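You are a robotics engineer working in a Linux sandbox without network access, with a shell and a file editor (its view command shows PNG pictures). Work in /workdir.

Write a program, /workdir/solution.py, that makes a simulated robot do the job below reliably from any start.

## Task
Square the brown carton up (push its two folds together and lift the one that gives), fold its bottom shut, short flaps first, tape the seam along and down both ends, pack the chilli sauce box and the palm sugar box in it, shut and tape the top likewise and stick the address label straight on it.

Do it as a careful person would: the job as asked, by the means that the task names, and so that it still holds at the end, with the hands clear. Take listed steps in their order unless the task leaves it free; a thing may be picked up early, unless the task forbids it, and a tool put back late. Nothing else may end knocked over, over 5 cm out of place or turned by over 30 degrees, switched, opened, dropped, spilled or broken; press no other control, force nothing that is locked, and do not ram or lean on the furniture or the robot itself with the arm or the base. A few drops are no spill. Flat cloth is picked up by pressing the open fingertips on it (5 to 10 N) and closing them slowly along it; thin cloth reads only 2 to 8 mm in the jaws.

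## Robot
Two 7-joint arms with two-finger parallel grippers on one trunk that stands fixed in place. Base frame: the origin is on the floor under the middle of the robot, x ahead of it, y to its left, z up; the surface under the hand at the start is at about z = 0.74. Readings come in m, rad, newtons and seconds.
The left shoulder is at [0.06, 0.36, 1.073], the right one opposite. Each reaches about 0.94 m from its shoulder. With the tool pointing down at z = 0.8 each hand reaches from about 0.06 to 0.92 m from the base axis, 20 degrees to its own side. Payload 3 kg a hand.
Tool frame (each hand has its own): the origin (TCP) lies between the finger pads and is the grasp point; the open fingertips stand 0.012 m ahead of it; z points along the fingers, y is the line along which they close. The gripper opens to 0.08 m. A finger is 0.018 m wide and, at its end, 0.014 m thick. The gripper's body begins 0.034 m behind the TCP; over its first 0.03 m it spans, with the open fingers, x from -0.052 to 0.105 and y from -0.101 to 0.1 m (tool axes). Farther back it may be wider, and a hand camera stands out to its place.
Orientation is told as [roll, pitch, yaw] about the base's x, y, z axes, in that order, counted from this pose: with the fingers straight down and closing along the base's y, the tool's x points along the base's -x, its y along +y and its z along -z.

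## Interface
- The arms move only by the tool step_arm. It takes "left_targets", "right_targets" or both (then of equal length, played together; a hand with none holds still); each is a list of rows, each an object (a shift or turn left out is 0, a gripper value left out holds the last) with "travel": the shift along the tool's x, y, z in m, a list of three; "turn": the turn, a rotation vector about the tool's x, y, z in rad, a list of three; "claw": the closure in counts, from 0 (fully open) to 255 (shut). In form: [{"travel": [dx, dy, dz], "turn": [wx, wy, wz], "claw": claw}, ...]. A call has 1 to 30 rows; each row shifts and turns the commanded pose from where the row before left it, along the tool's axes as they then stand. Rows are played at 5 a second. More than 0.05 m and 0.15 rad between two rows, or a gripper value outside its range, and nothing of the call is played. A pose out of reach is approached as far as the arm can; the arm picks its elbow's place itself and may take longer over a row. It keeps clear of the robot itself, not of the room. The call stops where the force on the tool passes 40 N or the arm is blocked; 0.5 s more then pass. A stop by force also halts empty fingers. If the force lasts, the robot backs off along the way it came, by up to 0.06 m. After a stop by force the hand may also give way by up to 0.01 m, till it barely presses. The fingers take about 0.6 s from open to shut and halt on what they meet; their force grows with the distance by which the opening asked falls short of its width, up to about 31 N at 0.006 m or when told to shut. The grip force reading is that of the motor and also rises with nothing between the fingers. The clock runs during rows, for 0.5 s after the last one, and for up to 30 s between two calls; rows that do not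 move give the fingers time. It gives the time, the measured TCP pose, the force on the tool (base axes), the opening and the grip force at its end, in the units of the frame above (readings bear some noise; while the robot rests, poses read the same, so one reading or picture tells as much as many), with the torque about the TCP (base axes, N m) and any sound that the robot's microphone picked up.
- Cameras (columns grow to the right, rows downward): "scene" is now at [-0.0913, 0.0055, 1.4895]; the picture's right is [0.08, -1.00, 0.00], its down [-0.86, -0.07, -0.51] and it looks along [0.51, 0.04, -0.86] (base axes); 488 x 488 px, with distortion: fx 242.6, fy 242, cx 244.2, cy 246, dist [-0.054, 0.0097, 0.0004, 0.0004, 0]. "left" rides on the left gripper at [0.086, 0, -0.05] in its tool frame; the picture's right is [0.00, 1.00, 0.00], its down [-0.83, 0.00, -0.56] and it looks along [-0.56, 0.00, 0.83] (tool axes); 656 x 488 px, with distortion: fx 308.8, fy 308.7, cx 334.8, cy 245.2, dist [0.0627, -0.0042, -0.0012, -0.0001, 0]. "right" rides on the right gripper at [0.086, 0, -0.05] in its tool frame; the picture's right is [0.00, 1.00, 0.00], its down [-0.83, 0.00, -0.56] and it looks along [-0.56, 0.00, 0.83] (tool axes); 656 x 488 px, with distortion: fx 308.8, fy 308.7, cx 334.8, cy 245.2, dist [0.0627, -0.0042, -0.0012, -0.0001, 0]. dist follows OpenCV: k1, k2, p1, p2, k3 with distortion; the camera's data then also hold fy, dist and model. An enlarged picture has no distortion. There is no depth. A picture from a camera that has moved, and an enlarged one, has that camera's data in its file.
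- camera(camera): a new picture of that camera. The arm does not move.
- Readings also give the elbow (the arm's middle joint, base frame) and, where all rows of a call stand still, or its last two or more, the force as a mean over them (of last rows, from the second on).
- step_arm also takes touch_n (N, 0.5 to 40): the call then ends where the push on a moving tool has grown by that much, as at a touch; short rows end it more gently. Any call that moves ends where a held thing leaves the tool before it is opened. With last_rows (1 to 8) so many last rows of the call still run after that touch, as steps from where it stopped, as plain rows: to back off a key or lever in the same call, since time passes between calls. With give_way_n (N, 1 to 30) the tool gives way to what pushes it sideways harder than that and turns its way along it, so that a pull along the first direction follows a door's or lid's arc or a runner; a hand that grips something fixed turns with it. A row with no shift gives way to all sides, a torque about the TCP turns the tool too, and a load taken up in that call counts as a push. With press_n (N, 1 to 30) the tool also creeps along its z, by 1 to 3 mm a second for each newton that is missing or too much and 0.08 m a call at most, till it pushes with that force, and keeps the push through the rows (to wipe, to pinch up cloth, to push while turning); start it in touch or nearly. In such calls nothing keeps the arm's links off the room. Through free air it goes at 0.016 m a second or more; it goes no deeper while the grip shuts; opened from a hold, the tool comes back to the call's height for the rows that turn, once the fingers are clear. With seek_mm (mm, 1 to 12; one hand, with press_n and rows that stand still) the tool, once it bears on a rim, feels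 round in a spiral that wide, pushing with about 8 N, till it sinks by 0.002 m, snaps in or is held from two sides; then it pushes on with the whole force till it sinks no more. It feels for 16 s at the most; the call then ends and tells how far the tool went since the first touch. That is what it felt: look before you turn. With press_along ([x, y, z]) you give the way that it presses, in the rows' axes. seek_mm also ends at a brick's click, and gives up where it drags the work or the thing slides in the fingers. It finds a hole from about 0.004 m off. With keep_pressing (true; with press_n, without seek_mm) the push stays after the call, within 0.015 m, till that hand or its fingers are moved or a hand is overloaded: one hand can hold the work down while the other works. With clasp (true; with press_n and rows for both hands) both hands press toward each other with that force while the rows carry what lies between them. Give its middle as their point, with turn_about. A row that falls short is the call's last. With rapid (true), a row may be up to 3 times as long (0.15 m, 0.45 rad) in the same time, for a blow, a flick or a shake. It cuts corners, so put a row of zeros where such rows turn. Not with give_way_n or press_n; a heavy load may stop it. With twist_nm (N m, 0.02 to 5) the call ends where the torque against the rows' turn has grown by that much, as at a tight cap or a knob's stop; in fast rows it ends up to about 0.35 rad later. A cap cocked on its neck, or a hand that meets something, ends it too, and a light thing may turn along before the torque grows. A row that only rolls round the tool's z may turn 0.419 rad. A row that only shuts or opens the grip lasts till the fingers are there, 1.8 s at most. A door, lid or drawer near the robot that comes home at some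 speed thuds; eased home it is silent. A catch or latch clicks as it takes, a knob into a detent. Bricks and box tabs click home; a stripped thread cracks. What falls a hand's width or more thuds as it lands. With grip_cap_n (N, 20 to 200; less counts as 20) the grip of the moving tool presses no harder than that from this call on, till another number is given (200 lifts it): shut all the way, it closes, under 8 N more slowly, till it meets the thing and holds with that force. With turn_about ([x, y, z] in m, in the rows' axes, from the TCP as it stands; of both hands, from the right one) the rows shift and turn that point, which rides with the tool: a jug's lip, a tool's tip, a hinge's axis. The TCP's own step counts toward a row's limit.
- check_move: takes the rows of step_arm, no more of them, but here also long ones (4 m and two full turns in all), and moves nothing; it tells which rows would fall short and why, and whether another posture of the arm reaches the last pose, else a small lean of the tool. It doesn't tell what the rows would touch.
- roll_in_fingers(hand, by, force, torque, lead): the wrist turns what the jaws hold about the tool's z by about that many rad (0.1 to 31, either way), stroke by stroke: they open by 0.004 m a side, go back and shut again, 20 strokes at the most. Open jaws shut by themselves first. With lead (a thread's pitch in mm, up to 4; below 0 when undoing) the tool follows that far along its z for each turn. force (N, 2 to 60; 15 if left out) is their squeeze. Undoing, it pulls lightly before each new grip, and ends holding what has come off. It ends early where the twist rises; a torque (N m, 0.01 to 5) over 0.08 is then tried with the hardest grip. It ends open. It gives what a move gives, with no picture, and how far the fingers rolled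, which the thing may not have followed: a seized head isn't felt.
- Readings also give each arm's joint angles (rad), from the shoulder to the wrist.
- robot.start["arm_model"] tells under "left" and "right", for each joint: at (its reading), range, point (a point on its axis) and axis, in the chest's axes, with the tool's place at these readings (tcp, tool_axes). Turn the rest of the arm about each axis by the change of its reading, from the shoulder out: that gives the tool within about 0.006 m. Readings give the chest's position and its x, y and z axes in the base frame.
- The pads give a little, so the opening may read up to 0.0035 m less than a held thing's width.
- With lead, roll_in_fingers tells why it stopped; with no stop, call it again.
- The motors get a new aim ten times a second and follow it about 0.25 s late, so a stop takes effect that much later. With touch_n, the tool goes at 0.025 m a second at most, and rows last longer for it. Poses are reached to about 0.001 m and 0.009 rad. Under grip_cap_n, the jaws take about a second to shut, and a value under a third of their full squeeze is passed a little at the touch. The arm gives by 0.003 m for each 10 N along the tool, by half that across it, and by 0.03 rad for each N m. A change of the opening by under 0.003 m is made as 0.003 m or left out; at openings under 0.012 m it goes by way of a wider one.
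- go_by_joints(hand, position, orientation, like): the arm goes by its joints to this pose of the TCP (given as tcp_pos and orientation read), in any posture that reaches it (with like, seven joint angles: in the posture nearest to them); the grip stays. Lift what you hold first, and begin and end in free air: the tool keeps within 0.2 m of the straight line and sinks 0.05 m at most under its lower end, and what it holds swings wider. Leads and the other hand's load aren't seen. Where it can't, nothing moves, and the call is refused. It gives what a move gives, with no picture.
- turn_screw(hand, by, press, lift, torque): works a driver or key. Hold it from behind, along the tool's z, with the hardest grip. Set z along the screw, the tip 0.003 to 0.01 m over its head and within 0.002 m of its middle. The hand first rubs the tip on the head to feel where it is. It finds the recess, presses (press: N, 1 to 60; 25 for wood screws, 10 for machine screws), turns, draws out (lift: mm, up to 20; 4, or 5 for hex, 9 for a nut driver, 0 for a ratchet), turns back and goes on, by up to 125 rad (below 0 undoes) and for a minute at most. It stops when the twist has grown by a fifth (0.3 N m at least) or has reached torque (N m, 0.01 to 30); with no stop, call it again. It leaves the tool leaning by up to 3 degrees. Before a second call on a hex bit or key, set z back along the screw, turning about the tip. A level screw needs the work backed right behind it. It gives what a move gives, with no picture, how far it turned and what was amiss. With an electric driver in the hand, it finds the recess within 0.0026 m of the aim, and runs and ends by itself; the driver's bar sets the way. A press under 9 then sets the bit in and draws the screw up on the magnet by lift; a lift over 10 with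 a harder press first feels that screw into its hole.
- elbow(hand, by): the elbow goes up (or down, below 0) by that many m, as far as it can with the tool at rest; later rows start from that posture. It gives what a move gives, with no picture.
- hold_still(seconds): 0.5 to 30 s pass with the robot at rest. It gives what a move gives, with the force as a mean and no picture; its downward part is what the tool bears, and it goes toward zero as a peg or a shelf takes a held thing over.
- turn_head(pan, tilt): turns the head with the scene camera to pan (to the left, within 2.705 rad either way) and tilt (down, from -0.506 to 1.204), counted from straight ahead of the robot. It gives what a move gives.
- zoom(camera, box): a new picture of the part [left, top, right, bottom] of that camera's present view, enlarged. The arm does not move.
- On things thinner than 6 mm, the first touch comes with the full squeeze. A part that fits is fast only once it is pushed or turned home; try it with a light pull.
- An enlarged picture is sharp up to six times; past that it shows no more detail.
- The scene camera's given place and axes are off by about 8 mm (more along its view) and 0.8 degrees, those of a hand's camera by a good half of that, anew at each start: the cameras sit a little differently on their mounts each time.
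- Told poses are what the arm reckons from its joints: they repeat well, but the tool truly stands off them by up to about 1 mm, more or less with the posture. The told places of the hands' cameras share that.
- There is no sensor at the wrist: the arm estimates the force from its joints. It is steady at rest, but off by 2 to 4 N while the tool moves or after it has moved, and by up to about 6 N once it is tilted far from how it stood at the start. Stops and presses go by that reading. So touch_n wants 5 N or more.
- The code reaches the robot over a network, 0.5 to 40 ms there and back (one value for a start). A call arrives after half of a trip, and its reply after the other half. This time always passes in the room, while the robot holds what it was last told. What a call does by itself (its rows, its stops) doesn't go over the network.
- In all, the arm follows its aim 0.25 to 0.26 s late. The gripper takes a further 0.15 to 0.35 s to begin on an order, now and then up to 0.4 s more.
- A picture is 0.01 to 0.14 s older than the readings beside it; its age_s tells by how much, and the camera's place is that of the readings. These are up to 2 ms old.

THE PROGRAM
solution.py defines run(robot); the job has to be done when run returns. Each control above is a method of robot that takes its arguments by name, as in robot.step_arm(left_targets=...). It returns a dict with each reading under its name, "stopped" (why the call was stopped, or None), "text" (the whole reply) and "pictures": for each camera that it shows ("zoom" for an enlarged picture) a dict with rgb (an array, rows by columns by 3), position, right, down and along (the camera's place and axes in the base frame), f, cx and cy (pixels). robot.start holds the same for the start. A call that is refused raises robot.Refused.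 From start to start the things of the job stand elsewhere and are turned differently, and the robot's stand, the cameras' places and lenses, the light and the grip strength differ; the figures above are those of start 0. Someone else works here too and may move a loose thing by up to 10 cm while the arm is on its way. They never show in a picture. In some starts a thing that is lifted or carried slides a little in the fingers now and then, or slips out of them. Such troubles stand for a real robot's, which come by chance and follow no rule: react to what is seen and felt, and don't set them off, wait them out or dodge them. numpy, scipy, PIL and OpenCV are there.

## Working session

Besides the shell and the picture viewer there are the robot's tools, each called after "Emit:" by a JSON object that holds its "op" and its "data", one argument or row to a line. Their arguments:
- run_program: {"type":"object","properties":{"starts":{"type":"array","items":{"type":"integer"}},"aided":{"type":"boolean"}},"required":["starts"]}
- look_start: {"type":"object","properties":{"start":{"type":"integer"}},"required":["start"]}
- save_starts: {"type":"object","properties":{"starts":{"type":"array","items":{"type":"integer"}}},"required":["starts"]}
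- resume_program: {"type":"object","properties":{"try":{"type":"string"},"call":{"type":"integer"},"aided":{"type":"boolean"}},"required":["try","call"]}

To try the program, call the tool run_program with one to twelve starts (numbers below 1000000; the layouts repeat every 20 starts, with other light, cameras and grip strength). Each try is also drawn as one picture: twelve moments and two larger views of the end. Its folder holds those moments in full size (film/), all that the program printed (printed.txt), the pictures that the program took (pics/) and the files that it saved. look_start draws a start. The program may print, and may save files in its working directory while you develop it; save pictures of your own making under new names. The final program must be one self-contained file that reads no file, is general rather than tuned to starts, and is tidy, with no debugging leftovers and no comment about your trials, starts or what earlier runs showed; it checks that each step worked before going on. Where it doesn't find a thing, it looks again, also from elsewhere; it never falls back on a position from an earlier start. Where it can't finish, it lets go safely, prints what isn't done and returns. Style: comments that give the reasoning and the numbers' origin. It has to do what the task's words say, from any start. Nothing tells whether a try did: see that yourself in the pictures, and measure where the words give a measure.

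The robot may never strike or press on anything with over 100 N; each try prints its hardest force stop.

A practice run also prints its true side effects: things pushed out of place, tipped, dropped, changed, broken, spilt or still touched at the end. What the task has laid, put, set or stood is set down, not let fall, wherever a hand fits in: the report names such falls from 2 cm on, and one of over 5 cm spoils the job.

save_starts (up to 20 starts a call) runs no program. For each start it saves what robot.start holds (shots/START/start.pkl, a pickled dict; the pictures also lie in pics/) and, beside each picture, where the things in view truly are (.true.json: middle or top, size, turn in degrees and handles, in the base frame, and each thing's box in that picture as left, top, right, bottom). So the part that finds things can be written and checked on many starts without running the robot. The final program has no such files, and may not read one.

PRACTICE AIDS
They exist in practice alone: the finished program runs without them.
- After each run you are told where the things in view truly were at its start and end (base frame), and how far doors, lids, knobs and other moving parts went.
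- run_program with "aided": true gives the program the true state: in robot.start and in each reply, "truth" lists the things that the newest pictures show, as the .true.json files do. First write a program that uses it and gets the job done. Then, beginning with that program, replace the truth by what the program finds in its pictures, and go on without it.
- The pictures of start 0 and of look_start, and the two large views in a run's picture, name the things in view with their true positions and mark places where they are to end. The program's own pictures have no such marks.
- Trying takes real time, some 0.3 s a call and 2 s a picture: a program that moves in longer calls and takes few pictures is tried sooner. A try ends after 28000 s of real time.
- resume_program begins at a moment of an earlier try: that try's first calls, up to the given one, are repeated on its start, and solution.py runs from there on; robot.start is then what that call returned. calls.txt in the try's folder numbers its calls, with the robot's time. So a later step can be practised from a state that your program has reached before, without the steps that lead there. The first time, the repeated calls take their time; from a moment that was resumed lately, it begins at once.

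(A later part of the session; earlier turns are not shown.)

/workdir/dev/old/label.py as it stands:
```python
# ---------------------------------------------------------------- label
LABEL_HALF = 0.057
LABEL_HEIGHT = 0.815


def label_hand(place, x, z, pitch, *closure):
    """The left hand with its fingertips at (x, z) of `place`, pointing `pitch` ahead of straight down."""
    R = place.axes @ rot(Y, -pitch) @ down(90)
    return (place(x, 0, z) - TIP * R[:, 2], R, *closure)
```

View /tmp/m.png

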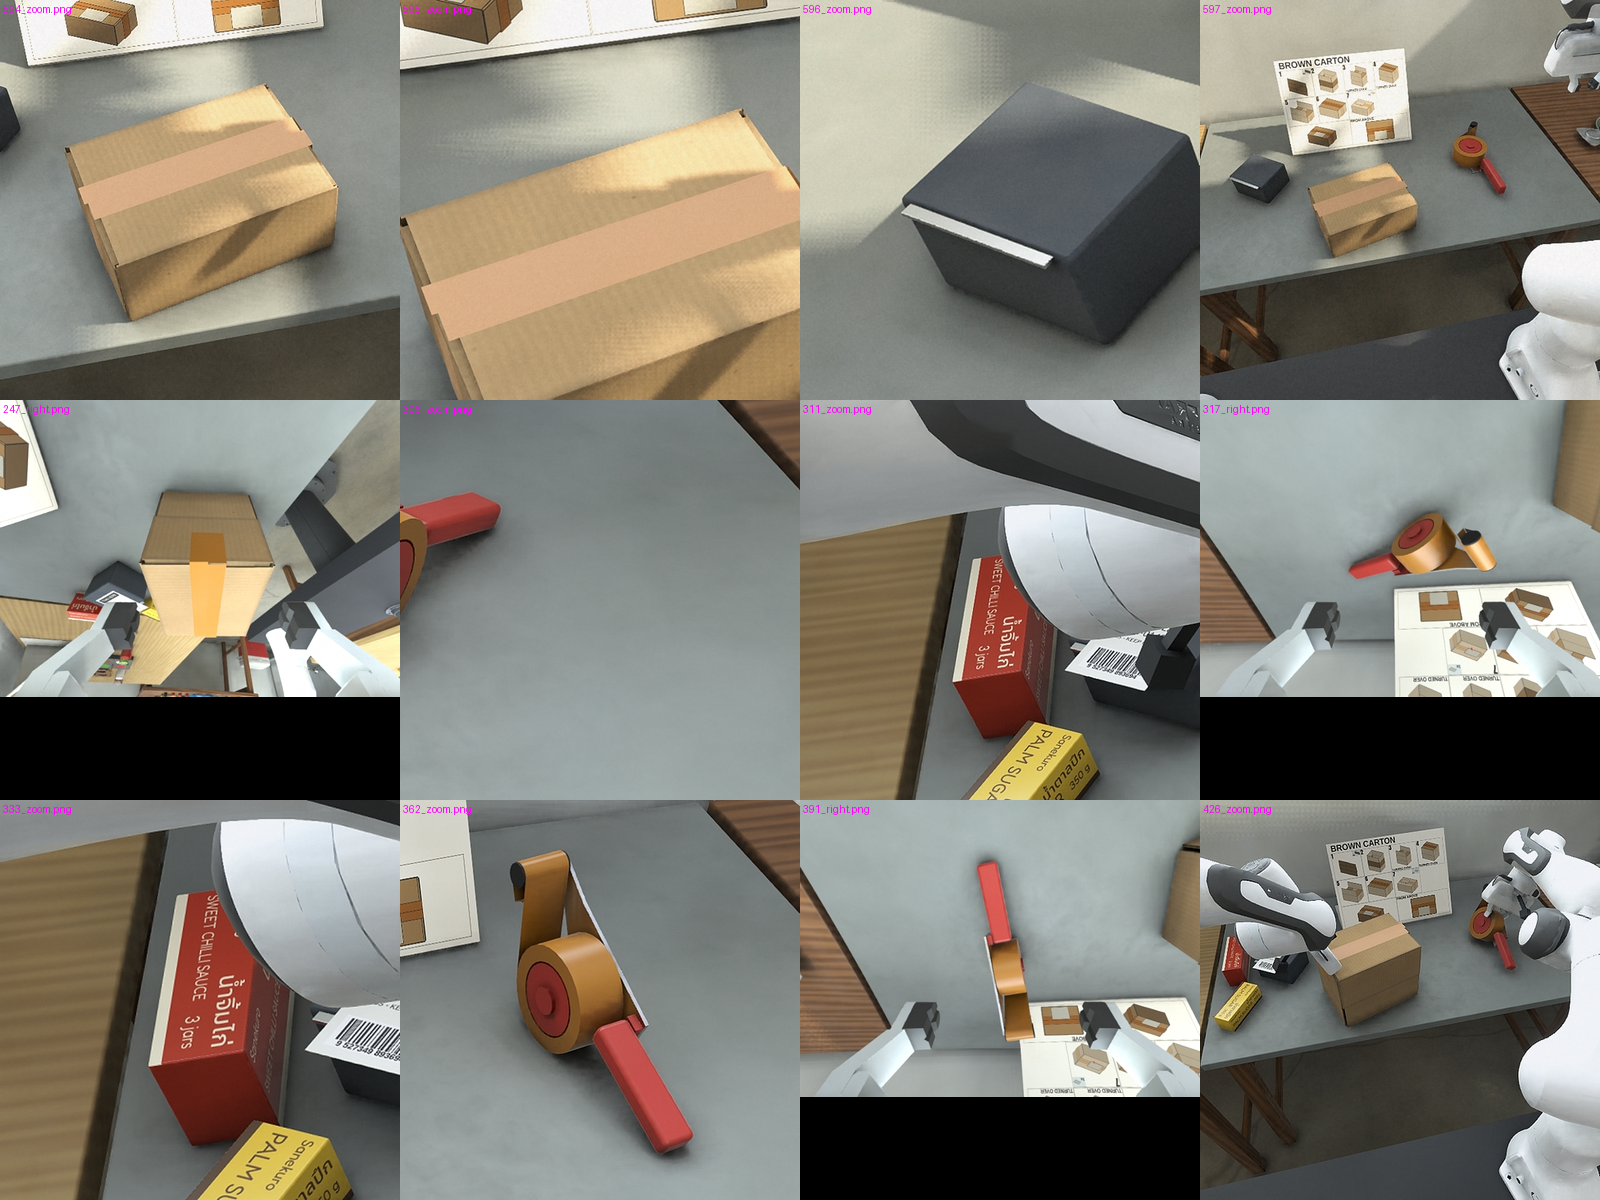

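```bash
cd /workdir/dev && wc -l *.py | tail -40 && cat label.py
```

```text
    46 dbg.py
    57 dry.py
    40 e1.py
    65 e2.py
    49 e3.py
     4 ed.py
   141 eyes.py
    27 findset.py
   115 flaps.py
    23 gripset.py
   178 gun.py
    12 gunset.py
    21 ikset.py
   216 job.py
    41 kin.py
    50 label.py
    19 lib.py
    38 locset.py
    15 margins.py
    13 mont.py
    29 parkset.py
    86 plan.py
    16 res.py
    13 rollset.py
    10 rooms.py
    42 shapes.py
   231 sight.py
    14 sq.py
    11 sq17.py
    44 sweep.py
    23 sweep2.py
    23 tapeset.py
    23 tapeset2.py
    18 truth.py
    44 vis.py
    14 wallset.py
    21 wayset.py
    84 wrap.py
    33 xdrop.py
  2714 total
# ---------------------------------------------------------------- label
# The label lies on the feeder at z = 0.815 and stands 24 mm out over its front.
LABEL_POSTURE = (-0.3, 0.9, 1.2, 2.0, -1.4, 0.7, 0.2)


def label_hand(place, x, z, pitch, *closure):
    """The left hand with its fingertips at (x, z) of `place`, pointing `pitch` ahead of straight down."""
    R = place.axes @ rot(Y, -pitch) @ down(-90)
    return (place(x, 0, z) - TIP * R[:, 2], R, *closure)


def take_label(arms, eyes, label):
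    """Pinch the free end, and peel the rest off by drawing it up and over."""
    place = eyes.approach("left", label, lambda place: eyes.look_down("left", place.origin, place.yaw, 0.98))
    arms.swing("left", label_hand(place, -0.12, 0.93, 45), LABEL_POSTURE)
    arms.go("left", label_hand(place, -0.075, 0.83, 45, claw(0.036)), step=0.02)
    arms.go("left", [label_hand(place, x, z, 45) for x, z in ((-0.06, 0.815), (-0.039, 0.815), (-0.034, 0.827))], step=0.005)
    with suppress(Blocked):  # the stiff end may jerk the hand into line with it
        arms.grip("left", SHUT)
    arms.grip("left", SHUT)
    arms.go("left", [label_hand(place, *point) for point in
                     ((-0.033, 0.835, 35), (-0.01, 0.865, 20), (0.03, 0.905, 10), (0.03, 0.975, 10))], step=0.01)


def lay_label(arms, spot, top):
    """Set the hanging end on the carton and draw the hand back and down, so that the label rolls out over `spot`."""
    arms.go("left", [label_hand(spot, -0.05, 1.0, 20), label_hand(spot, 0.002, top + 0.09, 35)], step=0.02)
    arms.go("left", [label_hand(spot, x, top + z, 35) for x, z in
                     ((0.002, 0.076), (-0.012, 0.06), (-0.024, 0.04), (-0.0305, 0.018))], step=0.004)
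    arms.grip("left", claw(0.014))
    arms.go("left", [label_hand(spot, -0.05, top + 0.025, 35), label_hand(spot, -0.08, top + 0.04, 35)], step=0.005)


def press_label(arms, spot, top):
    """Dab it down from end to end with two spread fingertips, 2.5 mm deep for about 8 N; the right hand is the nearer."""
    arms.withdraw("left")
    poses = [(spot(x, 0, top + TIP), spot.axes @ down(180)) for x in (0.045, 0.022, 0, -0.022, -0.045)]
    arms.go("right", raised(poses[0], 0.15, claw(0.03)))
    for pose in poses:
        arms.go("right", [raised(pose, 0.02), raised(pose, 0.005)], step=0.02)
        arms.go("right", [raised(pose, -0.0025)] * 3 + [raised(pose, 0.005)], step=0.003)


def label_slant(eyes, spot, top):
    """How many degrees the label on the carton lies askew; None if it is not there."""
    shape = [(corners + (top - FEEDER_TOP) * Z, colour) for corners, colour in LABEL]
    picture = eyes.close_up(shape, spot, 0.06)
    guesses = [spot.changed(x, y, yaw) for x in (0, -0.02, 0.02) for y in (0, -0.02, 0.02) for yaw in (0, -10, 10)]
    place, share = best_of(picture, shape, guesses)
    return abs(place.yaw - spot.yaw) if share > 0.6 else None
```

```bash
cd /workdir/dev && cat gun.py
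```

```text
# ---------------------------------------------------------------- tape gun
# The gun's own axes: u from the handle to the roller, v across (it tapes toward -v), w up as it lies.
HANDLE_WIDTH = 0.022
HANDLE_FRONT = np.array([-0.0225, -0.017, 0.015])  # the upper edge of its end at the roll
ROLLER = np.array([0.1415, -0.0495, 0.0])
GUN_TOE = np.array([0.1535, -0.0495, -0.029])
GUN_POSTURE = (1.0, 0.6, -1.65, 2.4, 1.5, 1.0, 1.25)  # elbow inward: the wrist then has the range for the gun's half turn


class Grip:
    """How the right hand holds the gun, which has slid `slide` out of the fingers since it was taken."""
    # The fingers slant from -w toward u, the camera on the w side.  Beyond about 45 degrees the handle would meet the palm.
    AXES = rot(Y, -43) @ down(180)

    def __init__(self, slide=0.0):
        self.slide, self.tcp = slide, np.array([-0.095 - slide, -0.017, 0.005])

    def hand(self, point, where, axes):
        """The hand's pose that has the gun's `point` at `where`, with the gun's axes as given."""
        return where + axes @ (self.tcp - point), axes @ self.AXES


def see_grip(arms, eyes):
    """How far the gun has slid, from where the red handle ends in the hand's picture."""
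    if arms.width("right") < HANDLE_WIDTH / 2:
        raise Slipped("the gun slipped")
    picture, (p, R) = eyes.look("right"), arms.pose("right")
    slides = np.arange(-0.02, 0.03, 0.0005)
    line = p + (HANDLE_FRONT + slides[:, None] * X - Grip().tcp) @ Grip.AXES @ R.T
    redness = picture.profiles("plain red", picture.project(line)[None])[0]
    slide = slides[np.argmin(redness > redness[0] / 2)]
    # Where that end is not in its line, the fingers are near the other one.
    return Grip(slide if slide > -0.008 else 0.05)


def raising_way(gun, heading, grip):
    """From the gun lying at `gun` to upright, its toe on the table for as long as it would droop."""
    toe = gun(*GUN_TOE[:2], TABLE + 0.0005)
    pivot = within("right", toe, 0.645)  # should it slip and topple, it then stays within reach
    way = []
    for pitch, swing, slide, lift in (
            (0, 0, 0, 0), (10, 0, 0.3, 0), (18, 0.03, 0.7, 0), (26, 0.08, 1, 0), (33, 0.15, 1, 0), (40, 0.23, 1, 0), (48, 0.31, 1, 0), (55, 0.4, 1, 0),
            (62, 0.48, 1, 0), (69, 0.56, 1, 0.001), (76, 0.68, 1, 0.008), (83, 0.82, 1, 0.02), (90, 1, 1, 0.04)):
        axes = rot(Z, gun.yaw + swing * (heading + 180 - gun.yaw)) @ rot(Y, pitch)
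        way.append(grip.hand(GUN_TOE, toe + slide * (pivot - toe) + lift * Z, axes))
    return way


def grip_gun(arms, eyes, gun):
    def hand(place):
        return Grip().hand(np.zeros(3), place(0, 0, GUN_MID), place.axes)

    def look(place):
        arms.swing("right", raised(hand(place), 0.25), GUN_POSTURE)
        arms.go("right", raised(hand(place), 0.14, claw(0.06)))
        return eyes.look("right")

    for _ in range(3):
        pose = hand(eyes.approach("right", gun, look))
        arms.go("right", raised(pose, 0.035))
        if not arms.go("right", pose, step=0.005, touch_n=12) and abs(arms.grip("right", SHUT) - HANDLE_WIDTH) < 0.003:
            return
        arms.grip("right", OPEN)
        arms.withdraw("right")
        eyes.find(gun, ["right"])
    raise Trouble("the gun's handle does not come between the fingers")


def put_gun(arms, home, heading, grip):
    way = raising_way(home, heading, grip)
    with suppress(Blocked):  # the wrist may come to its end a little early; the gun then sinks the rest of the way
        arms.go("right", way[:0:-1], step=0.03)
        arms.go("right", way[0], step=0.005, touch_n=15)


WRIST_RANGE = (-100, 175)  # the headings that the right hand reaches as it points down


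def reaching(p, yaw):
    """The right hand pointing down at p; beyond 0.75 m it leans, which brings its wrist nearer to the shoulder."""
    out = at_height(p, 0) - SHOULDER["right"]
    return p, rot(np.cross(out, Z), np.clip(200 * (np.linalg.norm(out) - 0.75), 0, 20)) @ down(yaw)


def move_gun(arms, place, goal, spot, width):
    """Take the gun from above at `spot` and carry it just over the table; tells whether the wrist allowed all of the turn."""
    heading = wrap(place.yaw - 80) + 80
    yaw = heading if heading < WRIST_RANGE[1] else heading - 180
    pose = reaching(place(spot), yaw)
    arms.go("right", [(arms.aim["right"][0], down(yaw), claw(width + 0.03)),
                      (at_height(within("right", pose[0], 0.8), 0.93), pose[1]), raised(pose, 0.045)])
    if arms.go("right", pose, step=0.005, touch_n=12) or abs(arms.grip("right", SHUT) - width) > 0.007:
        raise Slipped("the gun does not come between the fingers")
    turn = max(goal.yaw - heading, WRIST_RANGE[0] - yaw)
    before = goal.origin - 0.05 * X * (abs(turn) > 30)  # so that it swings clear of the leaflet
    way = [(place.origin, 0), *((before, turn * share) for share in np.linspace(0, 1, 5)), (goal.origin, turn)]
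    way = [reaching(Place(*p[:2], heading + turned)(spot), yaw + turned) for p, turned in way]
    arms.go("right", [raised(pose, 0.012) for pose in way], step=0.03)
    arms.go("right", way[-1], step=0.004)
    return yaw == heading


def tilt_gun(arms, place, edge, angles, lift=0.0):
    """Tilt the held gun about its edge at y = `edge` of `place`, rising by `lift` on the way, and let it go."""
    (p, R), pivot = arms.aim["right"], place(0, edge, TABLE)
    arms.go("right", [(pivot + tilt @ (p - pivot) + lift * angle / angles[-1] * Z, tilt @ R)
                      for angle in angles for tilt in [rot(place.axes @ X, angle)]], step=0.01)
    arms.grip("right", OPEN)
    arms.shift("right", -0.06 * arms.aim["right"][1][:, 2], step=0.008)


def right_gun(arms, eyes, gun, home):
    """Do the next thing that it takes to get the fallen gun home and face up."""
    place = eyes.approach("right", gun, lambda place: eyes.look_down("right", place.origin, 0, 1.03))
    if gun.shape is GUN:
        move_gun(arms, place, home, (-0.055, -0.017, GUN_MID + 0.005), HANDLE_WIDTH)
    elif gun.shape is GUN_OVER:
        # Tilted over the roll's rim, it comes to stand on the roll; the lift keeps the level hand's body off the table.
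        goal = Place(*home.origin[:2], -45)
        if move_gun(arms, place, goal, (-0.06, 0.017, GUN_MID), HANDLE_WIDTH):
            tilt_gun(arms, goal, -0.063, np.arange(10, 81, 10), 0.022)
    else:
        # Held by its roll's top and tilted well past its balance, it sinks onto its plate.
        side = -1 if gun.shape is GUN_ON_ROLLER else 1
        goal = home.moved(0, 0.075 * side)
        if move_gun(arms, place, goal, (0.03, -0.002 * side, 0.833), 0.053):
            tilt_gun(arms, goal, -0.027 * side, side * np.arange(10, 51, 10))


def lay_strip(arms, carton, rim, grip, until):
    """Roll the tape up the right end wall, over the edge and along the seam to y = `until`."""
    def roll(*points, step):
        """Each point: the roller's axis along the seam and over the top, and the handle's lean ahead of upright."""
        arms.go("right", carton.way([
            grip.hand(ROLLER, np.array([0, y, rim + 2 * BOARD + z]),
                      np.column_stack([(0, -sin(lean), -cos(lean)), (0, -cos(lean), sin(lean)), -X]))
            for y, z, lean in points]), step=step)

    # The roller (radius 12 mm) comes up to the wall in small steps, till the tape is heard to take: the carton is too
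    # light for a harder push.  At -62 degrees the roller is what touches first.
    wall = -(HALF_LONG + BOARD + 0.012)
    landing = -0.112  # the tape pulls the roller back by up to 8 mm, and it would catch on the flaps' edge
    try:
        roll((wall - 0.03, -0.04, -30), (wall - 0.015, -0.04, -62), step=0.03)
        for y in np.arange(wall - 0.006, wall + 0.012, 0.0015):
            roll((y, -0.04, -62), step=0.0015)
            if arms.heard("rip"):
                break
        roll((y + 0.001, -0.039, -62), (y + 0.001, 0, -62), step=0.004)
        roll((y, 0.014, -55), (y + 0.008, 0.02, -25), (landing, 0.018, 5), step=0.015)
        for z in (0.009, 0.007, 0.005):
            roll((landing, 0.018, 5), (landing, z, 5), step=0.003)
            roll((-0.06, z, 5), step=0.01)
            if arms.heard("rip"):
                break
            roll((-0.06, 0.018, 5), step=0.01)
        else:
            until = -0.06
        if until > -0.06:  # the tape now holds the flaps, so the left hand can make way
            with suppress(Short):
                arms.go("left", [arms.shifted("left", carton.axes @ (0, 0.02, 0.05)), (REST["left"][0], arms.aim["left"][1])])
            roll((until, z, 5), step=0.012)
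        roll((until, 0.03, 0), (-0.2, 0.04, -10), step=0.025)
    except Blocked:
        arms.shift("right", carton.axes @ (0, -0.02, 0.03), step=0.01)
        roll((-0.2, 0.04, -10), step=0.025)


def tape_lies(arms, eyes, carton, rim, until):
    """Whether the tape, a deeper orange than the board, runs from down the right end along the seam to `until`."""
    arms.go("right", carton.way([(np.array([0, -0.21, rim + 0.12]), leaning(-Y, 11), OPEN)]))
    picture = eyes.look("right")
    arms.withdraw("right")
    line = [(-HALF_LONG - BOARD, rim - z) for z in (0.028, 0.02, 0.012)] + [(y, rim + BOARD) for y in np.arange(-0.11, until, 0.01)]
    # The tape is 48 mm wide.  Sun and shade change the colour too, so it is compared just across the tape's edges.
    across = np.array([[(x, y, z) for x in (-0.033, -0.015, 0.015, 0.033)] for y, z in line])
    depth = picture.read(picture.chroma.sum(2), picture.project(carton.points(across)))
    return np.abs(depth[:, (1, 2)] - depth[:, (0, 3)]).max(1).min() > 0.08
```

```bash
cd /workdir/dev && cat core.py job.py
```

```text
from contextlib import suppress

import cv2
import numpy as np
from scipy import ndimage, optimize
from scipy.spatial.transform import Rotation

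X, Y, Z = np.eye(3)
HANDS = ("left", "right")
TABLE = 0.74
TIP = 0.012  # the fingertips stand this far ahead of the TCP
OPEN, SHUT = 0, 255


class Trouble(Exception):
    """A step did not come out as it should."""


class Blocked(Trouble):
    """A hand did not get where it was to go."""


class Short(Blocked):
    """A pose is out of the arm's reach."""


class Declined(Blocked):
    """The robot refused a call, or broke it off."""


class Slipped(Trouble):
    """The held thing left the fingers."""


# ---------------------------------------------------------------- geometry

def sin(degrees):
    return np.sin(np.radians(degrees))


def cos(degrees):
    return np.cos(np.radians(degrees))


def unit(v):
    return np.asarray(v, float) / np.linalg.norm(v)


def rot(axis, degrees):
    return Rotation.from_rotvec(unit(axis) * np.radians(degrees)).as_matrix()


def wrap(degrees, period=360):
    return (degrees + period / 2) % period - period / 2


def at_height(p, z):
    return np.array([p[0], p[1], z])


def down(yaw=0):
    """Fingers straight down; at yaw 0 they close along y and the camera is on the robot's side."""
    return rot(Z, yaw) @ np.diag([-1.0, 1.0, -1.0])


def leaning(outward, lean):
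    """Wrist leant `lean` degrees toward the level direction `outward`, camera on that side."""
    z = -cos(lean) * Z - sin(lean) * outward
    x = cos(lean) * outward - sin(lean) * Z
    return np.column_stack([x, np.cross(z, x), z])


def claw(opening):
    return int(round(255 * max(1 - opening / 0.08, 0)))


def raised(pose, by, *closure):
    return (pose[0] + by * Z, pose[1], *closure)


class Place:
    """A spot on the table with a heading: local x and y are shifted and turned, z stays the height."""
    SLACK = np.array([0.001, 0.001, 0.3])  # changes of about the same weight in a fit

    def __init__(self, x, y, yaw=0.0):
        self.origin = np.array([x, y, 0.0])
        self.yaw = yaw
        self.axes = rot(Z, yaw)

    def __call__(self, *p):
        return self.origin + self.axes @ np.ravel(p)

    def points(self, local):
        return self.origin + local @ self.axes.T

    def local(self, p):
        return (np.asarray(p) - self.origin) @ self.axes

    def way(self, poses):
        return [(self(p), self.axes @ R, *rest) for p, R, *rest in poses]

    def toward(self, other, share):
        spot = self.origin + share * (other.origin - self.origin)
        return Place(*spot[:2], self.yaw + share * (other.yaw - self.yaw))

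    def changed(self, x, y, yaw):
        return Place(self.origin[0] + x, self.origin[1] + y, self.yaw + yaw)

    def moved(self, x, y):
        return Place(*self(x, y, 0)[:2], self.yaw)

    def turned(self, degrees):
        return self.changed(0, 0, degrees)

    def near(self, other, distance, degrees):
        return np.linalg.norm(self.origin - other.origin) < distance and abs(wrap(self.yaw - other.yaw)) < degrees

    def __repr__(self):
        return f"({self.origin[0]:.4f}, {self.origin[1]:.4f}, {self.yaw:.1f} deg)"


# ---------------------------------------------------------------- motion
SHOULDER = {"left": np.array([0.06, 0.36, 0]), "right": np.array([0.06, -0.36, 0])}
REST = {"left": (np.array([0.42, 0.33, 1.11]), down()), "right": (np.array([0.45, -0.52, 1.14]), down())}
ELBOW_UP = (0, -0.1, 0, 2.4, 0, 0.85, 0)


class Arms:
    """Turns poses in the base frame into the relative rows of step_arm."""

    def __init__(self, robot):
        self.robot = robot
        self.reading = robot.start
        self.aim = {hand: self.pose(hand) for hand in HANDS}

    def pose(self, hand):
        turn = Rotation.from_euler("xyz", self.reading[hand + "_orientation"]).as_matrix()
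        return np.array(self.reading[hand + "_tcp_pos"]), turn @ down()

    def force(self, hand):
        return np.array(self.reading[hand + "_contact_force"])

    def width(self, hand):
        return self.reading[hand + "_width"]

    def holds(self, hand):
        return self.reading[hand + "_finger_force"] > 10 and self.width(hand) > 0.01

    def heard(self, sound):
        return any(sound in line for line in self.reading["text"].splitlines() if line.startswith("heard"))

    def move(self, left=None, right=None, step=0.045, turn=0.14, **options):
        """Go through the poses (position, axes[, claw]) in straight lines, both hands in step.

        `step` (m) and `turn` (rad) are the longest row, at 5 rows a second.  Returns True where
        an asked-for touch ended the move; any other stop, or falling short, raises Trouble.
        """
        ways = {hand: way if isinstance(way, list) else [way]
                for hand, way in zip(HANDS, (left, right)) if way is not None}
        rows = {hand: [] for hand in ways}
        poses = {hand: [self.aim[hand]] for hand in ways}
        for goals in zip(*ways.values()):
            legs = []
            for hand, goal in zip(ways, goals):
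                p, R = poses[hand][-1]
                legs.append((hand, p, R, goal[0] - p, Rotation.from_matrix(R.T @ goal[1]).as_rotvec(), goal[2:]))
            count = max(max(np.linalg.norm(leg[3]) / step, np.linalg.norm(leg[4]) / turn) for leg in legs)
            count = max(1, int(np.ceil(count - 1e-6)))
            for hand, p, R, shift, spin, closure in legs:
                for i in range(1, count + 1):
                    row = {"travel": (poses[hand][-1][1].T @ shift / count).tolist(), "turn": (spin / count).tolist()}
                    if closure and i == 1:
                        row["claw"] = int(closure[0])
                    rows[hand].append(row)
                    poses[hand].append((p + shift * i / count, R @ Rotation.from_rotvec(spin * i / count).as_matrix()))
        total = len(next(iter(rows.values())))
        for first in range(0, total, 30):
            for hand in ways:
                self.aim[hand] = poses[hand][min(first + 30, total)]
            if self.order(self.robot.step_arm, ways, **{hand + "_targets": rows[hand][first:first + 30] for hand in ways}, **options):
                return True
        return False

    def bend(self, step, **ways):
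        """Go slowly from pose to pose, since creases resist a quick bend; one that stops the arms is tried again at half the speed."""
        for goals in zip(*ways.values()):
            try:
                self.move(**dict(zip(ways, goals)), step=step)
            except Blocked:
                self.move(**dict(zip(ways, goals)), step=step / 2)

    def order(self, control, moved, **arguments):
        """Make a call that moves these hands.  Where it ends early, the next rows go on from where they are."""
        try:
            self.reading = control(**arguments)
        except self.robot.Refused as refusal:
            self.reading = self.robot.hold_still(seconds=0.5)
            self.aim.update({hand: self.pose(hand) for hand in moved})
            raise Declined(str(refusal))
        stopped = self.reading["stopped"]
        short = [line for hand in moved for line in self.reading["text"].splitlines()
                 if line.startswith(hand + " hand out of reach") and self.off_aim(hand, 0.003)]
        if stopped or short:
            self.aim.update({hand: self.pose(hand) for hand in (HANDS if stopped else moved)})
        if stopped and "left the tool" in stopped:
            raise Slipped(stopped)
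        if stopped and "touch_n" not in arguments:
            raise Blocked(stopped)
        if short:
            raise Short(" ".join(short))
        return bool(stopped)

    def swing(self, hand, pose, like):
        """Go by the joints, into the posture nearest to `like`, so that what follows starts well within their range.

        Where the robot finds no way, the posture is taken up earlier, and the rest of the way is straight.
        """
        turn = Rotation.from_matrix(pose[1] @ down().T).as_euler("xyz").tolist()
        for early in (0, 0.3, 0.6, 1):
            p = pose[0] + early * (self.aim[hand][0] - pose[0])
            with suppress(Declined):
                self.order(self.robot.go_by_joints, [hand], hand=hand, position=p.tolist(), orientation=turn, like=list(like))
                self.aim[hand] = self.pose(hand)
                break
        if early:
            self.go(hand, pose[:2])

    def off_aim(self, hand, distance):
        (p, R), (aim_p, aim_R) = self.pose(hand), self.aim[hand]
        return np.linalg.norm(p - aim_p) > distance or Rotation.from_matrix(R.T @ aim_R).magnitude() > 10 * distance

    def go(self, hand, way, **options):
        return self.move(**{hand: way}, **options)

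    def shifted(self, hand, by, *closure):
        p, R = self.aim[hand]
        return (p + by, R, *closure)

    def shift(self, hand, by, **options):
        return self.go(hand, self.shifted(hand, by), **options)

    def grip(self, hand, closure):
        self.order(self.robot.step_arm, [hand], **{hand + "_targets": [{"claw": int(closure)}]})
        return self.width(hand)

    def release(self, hand):
        """Lower what the hand still holds till it stands, and open the fingers."""
        if self.holds(hand):
            p, R = self.aim[hand]
            with suppress(Blocked, Slipped):
                self.go(hand, (at_height(p, TABLE + 0.025), R), step=0.004, touch_n=6)
        self.grip(hand, OPEN)

    def withdraw(self, *hands):
        """Up over everything on the table, then out of the head's view.

        The way up is straight, unless the arm is too stretched for that.  Only the second half of the
        way back goes by the joints, since the hand may then sink by 5 cm and swing wide.
        """
        for hand in hands or HANDS:
            (p, R), rest = self.aim[hand], REST[hand][0]
            if np.linalg.norm(p - rest) > 0.005:
                for slant in (0, 0.2):
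                    with suppress(Short):
                        self.go(hand, [(at_height(p + slant * (rest - p), max(p[2], 1.05)), R), (at_height((p + rest) / 2, 1.12), R)])
                    if self.aim[hand][0][2] > 1.04:
                        break
                self.swing(hand, REST[hand], ELBOW_UP)
# ---------------------------------------------------------------- the job
class Job:
    def __init__(self, robot):
        self.robot, self.arms = robot, Arms(robot)
        self.flat = Thing("flat carton", [FLAT], range(-90, 90, 4), [FLAT_ROUGH])
        self.gun = Thing("tape gun", GUN_SHAPES, range(-180, 180, 6), GUN_ROUGHS)
        self.label = Thing("address label", [LABEL], range(-60, 61, 5))
        self.feeder = Thing("label feeder", [FEEDER], ())
        self.chilli, self.sugar = Box("chilli sauce box", CHILLI, "red"), Box("palm sugar box", SUGAR, "yellow")
        self.chilli.beside, self.sugar.beside = [self.sugar, self.feeder, self.label], [self.chilli, self.feeder, self.label]
        self.eyes = self.work = self.carton = self.gun_home = None

    def steps(self):
        return [("make room for the carton", self.prepare),
                ("square the carton up", self.square_up),
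                ("fold its bottom shut", lambda: self.shut(RIM_BOTTOM_UP)),
                ("tape its bottom", lambda: self.tape(RIM_BOTTOM_UP)),
                ("turn it upright", self.turn_upright),
                ("pack the chilli sauce box", lambda: self.pack(self.chilli, 1, 18, 0.8205)),
                ("pack the palm sugar box", lambda: self.pack(self.sugar, -1, 9, 0.808)),
                ("fold its top shut", lambda: self.shut(RIM_UPRIGHT)),
                ("tape its top", lambda: self.tape(RIM_UPRIGHT)),
                ("stick the label on", self.stick_label)]

    def see_carton(self, shape, state, near=None):
        self.arms.withdraw()
        self.carton = self.eyes.locate(shape, Sleeve(near) if near else self.carton, state)

    def see_held_carton(self, rim):
        self.carton = self.eyes.locate(shut_shape(rim), self.carton, "shut", in_view=0.6)

    def prepare(self):
        self.arms.withdraw()
        self.eyes = Eyes(self.robot, self.arms)
        self.eyes.calibrate(self.flat)
        self.make_room()

    def make_room(self):
        """Park the boxes and slide the carton to the work place, one at a time, looking afresh after each."""
        eyes = self.eyes
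        for _ in range(8):
            self.gun_home, self.feeder.place = eyes.find(self.gun), eyes.find(self.label)
            for thing in (self.chilli, self.sugar, self.flat):
                eyes.find(thing)
            fixed = self.feeder.footprint() + self.gun.footprint()
            best = choose_work_place(eyes.front, fixed)
            if not (self.work and self.work.near(best, 0.025, 6)):
                self.work = best
            goal = self.work.moved(0, -0.085)  # the flat carton's middle, with its lower long wall on the work place
            way = choose_sliding_way(self.flat.place, goal, fixed)
            for box, room in ((self.sugar, WORK_ROOM), (self.chilli, WORK_ROOM + WRIST_ROOM)):
                taken = placed(self.work, room) + [footprint(FLAT_ROUGH, place)[0] for place in way]
                if gap(box.footprint(), taken) < 0.005:
                    spot = choose_parking(box, taken, eyes.front, eyes.left)
                    if not box.place.near(spot, 0.02, 180):
                        try:
                            park_box(self.arms, eyes, box, spot)
                            box.place = spot
                        except (Slipped, Blocked):
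                            self.arms.release("left")
                        self.arms.withdraw("left")
                        break
            else:
                if self.flat.place.near(goal, 0.008, 2):
                    return
                with suppress(Blocked):
                    slide_flat(self.arms, way)
                self.arms.withdraw()
        raise Trouble("the work place does not come clear")

    def square_up(self):
        for _ in range(3):
            crease = self.flat.place.moved(0, -0.035)  # between the two lower walls
            if take_folds(self.arms, crease):
                break
            self.arms.withdraw()
            self.make_room()
        else:
            raise Trouble("the folds do not come between the hands")
        open_sleeve(self.arms, crease)
        self.carton = Sleeve(self.flat.place.moved(0, 0.06), 17, lying=True)
        self.see_carton(LYING, "opened")
        stand_bottom_up(self.arms, self.carton, self.work)
        self.see_carton(open_shape(RIM_BOTTOM_UP), "standing on its flaps", self.work)
        spread(self.arms, self.carton, RIM_BOTTOM_UP, both=False)
        self.see_carton(open_shape(RIM_BOTTOM_UP, (0, 45)), "standing with its far flap spread")

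    def shut(self, rim):
        arms, shape = self.arms, open_shape(rim, (45 * (rim == RIM_UPRIGHT), 45))
        for _ in range(3):
            with suppress(Blocked):
                fold_short_flaps(arms, self.carton, rim)
                fold_near_flap(arms, self.carton, rim)
                break
            self.see_carton(shape, "open")  # it has slid away from under the fingers
            swivel(arms, self.carton, self.work, HALF_LONG + BOARD, rim)
            self.see_carton(shape, "back at the work place", self.work)
        else:
            raise Trouble("the flaps do not stay down")
        fold_far_flap(arms, self.carton, rim)
        self.see_held_carton(rim)

    def tape(self, rim):
        """One strip up the right end and along the seam; then the carton is turned round for the other end."""
        shape = shut_shape(rim)
        self.strip(rim, 0.112)
        self.see_carton(shape, "held shut by the tape")
        turn_round(self.arms, self.carton, self.work, rim + BOARD)
        self.see_carton(shape, "turned round", self.work)
        hold_seam(self.arms, self.carton, rim, 9)
        self.strip(rim, -0.06)
        self.see_carton(shape, "held shut by the tape")

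    def strip(self, rim, until):
        """Lay a strip while the left hand holds the flaps; where it fails, another goes over it."""
        arms, eyes = self.arms, self.eyes
        for _ in range(8):
            try:
                self.fetch_gun()
                grip = see_grip(arms, eyes)
                if grip.slide < 0.02:  # else it is put down and taken afresh
                    lay_strip(arms, self.carton, rim, grip, until)
                    grip = see_grip(arms, eyes)
                put_gun(arms, self.gun_home, self.carton.yaw, grip)
            except (Slipped, Blocked):
                arms.release("right")
            self.tidy_gun()
            self.see_held_carton(rim)
            if tape_lies(arms, eyes, self.carton, rim, 0.105):
                return
            hold_seam(arms, self.carton, rim, 7)
        raise Trouble("the tape does not lie along the seam")

    def fetch_gun(self):
        left_at = self.gun.place
        grip_gun(self.arms, self.eyes, self.gun)
        if not self.gun.place.near(left_at, 0.02, 10):  # someone has put it elsewhere, and there it shall stay
            self.gun_home = self.gun.place
        self.arms.go("right", raising_way(self.gun.place, self.carton.yaw, Grip())[1:], step=0.03)

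    def tidy_gun(self):
        for _ in range(8):
            self.arms.grip("right", OPEN)
            self.arms.withdraw("right")
            if self.eyes.find(self.gun, ["right"]).near(self.gun_home, 0.02, 10) and self.gun.shape is GUN:
                return
            with suppress(Slipped, Blocked):
                right_gun(self.arms, self.eyes, self.gun, self.gun_home)
        raise Trouble("the gun does not come back to its place")

    def turn_upright(self):
        stand_upright(self.arms, self.carton, self.work)
        self.see_carton(open_shape(RIM_UPRIGHT), "upright", self.work)
        spread(self.arms, self.carton, RIM_UPRIGHT, both=True)
        self.see_carton(open_shape(RIM_UPRIGHT, (45, 45)), "upright with its flaps spread")

    def pack(self, box, *how):
        arms, eyes, shape = self.arms, self.eyes, open_shape(RIM_UPRIGHT, (45, 45))
        for _ in range(4):
            eyes.find(box)
            try:
                grip_box(arms, eyes, box, PACKING_DEPTH)
                arms.shift("left", (1.02 - arms.aim["left"][0][2]) * Z, step=0.03)
                self.carton = eyes.locate(shape, self.carton, "open for packing", in_view=0.6)
                pack_box(arms, box, self.carton, *how)
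            except (Slipped, Blocked):
                arms.release("left")
            done = packed(arms, eyes, box, self.carton)
            self.see_carton(shape, "open for packing")
            if done:
                box.place = None
                return
        raise Trouble(f"the {box.name} is not in the carton")

    def stick_label(self):
        arms, eyes, top = self.arms, self.eyes, RIM_UPRIGHT + BOARD
        room = placed(eyes.find(self.label), LABEL_ROOM)
        clear = next(place for y in np.arange(0, 1, 0.01) for place in [self.carton.changed(0, -y, 0)]
                     if gap(footprint(shut_shape(RIM_UPRIGHT), place), room) > 0.01)
        if not clear.near(self.carton, 0.005, 1):
            swivel(arms, self.carton, clear, HALF_LONG + BOARD, top)
            self.see_carton(shut_shape(RIM_UPRIGHT), "clear of the feeder", clear)
        for _ in range(3):
            spot = self.carton.moved(0.045, 0).turned(-90)  # on the far flap, which carries all of it
            with suppress(Slipped):
                take_label(arms, eyes, self.label)
                lay_label(arms, spot, top)
                press_label(arms, spot, top)
            self.see_carton(shut_shape(RIM_UPRIGHT), "shut")
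            slant = label_slant(eyes, self.carton.moved(0.045, 0).turned(-90), top)
            if slant is not None:
                if slant > 5:
                    raise Trouble(f"the label lies {slant:.0f} degrees askew")
                return
            if fit([eyes.close_up(LABEL, self.label.place)], LABEL, self.label.place)[1] < 0.6:
                raise Trouble("the label is neither on the carton nor on the feeder")
        raise Trouble("the label does not come off the feeder")

    def let_go(self):
        for hand in HANDS:
            with suppress(Trouble, self.robot.Refused):
                self.arms.release(hand)
                self.arms.withdraw(hand)


def run(robot):
    job = Job(robot)
    steps = job.steps()
    for done, (_, step) in enumerate(steps):
        try:
            step()
        except (Trouble, robot.Refused) as trouble:
            job.let_go()
            print(f"Stopped, since {trouble}.  Not done: {'; '.join(name for name, _ in steps[done:])}.")
            return
    print("The carton is packed, taped and labelled.")
```

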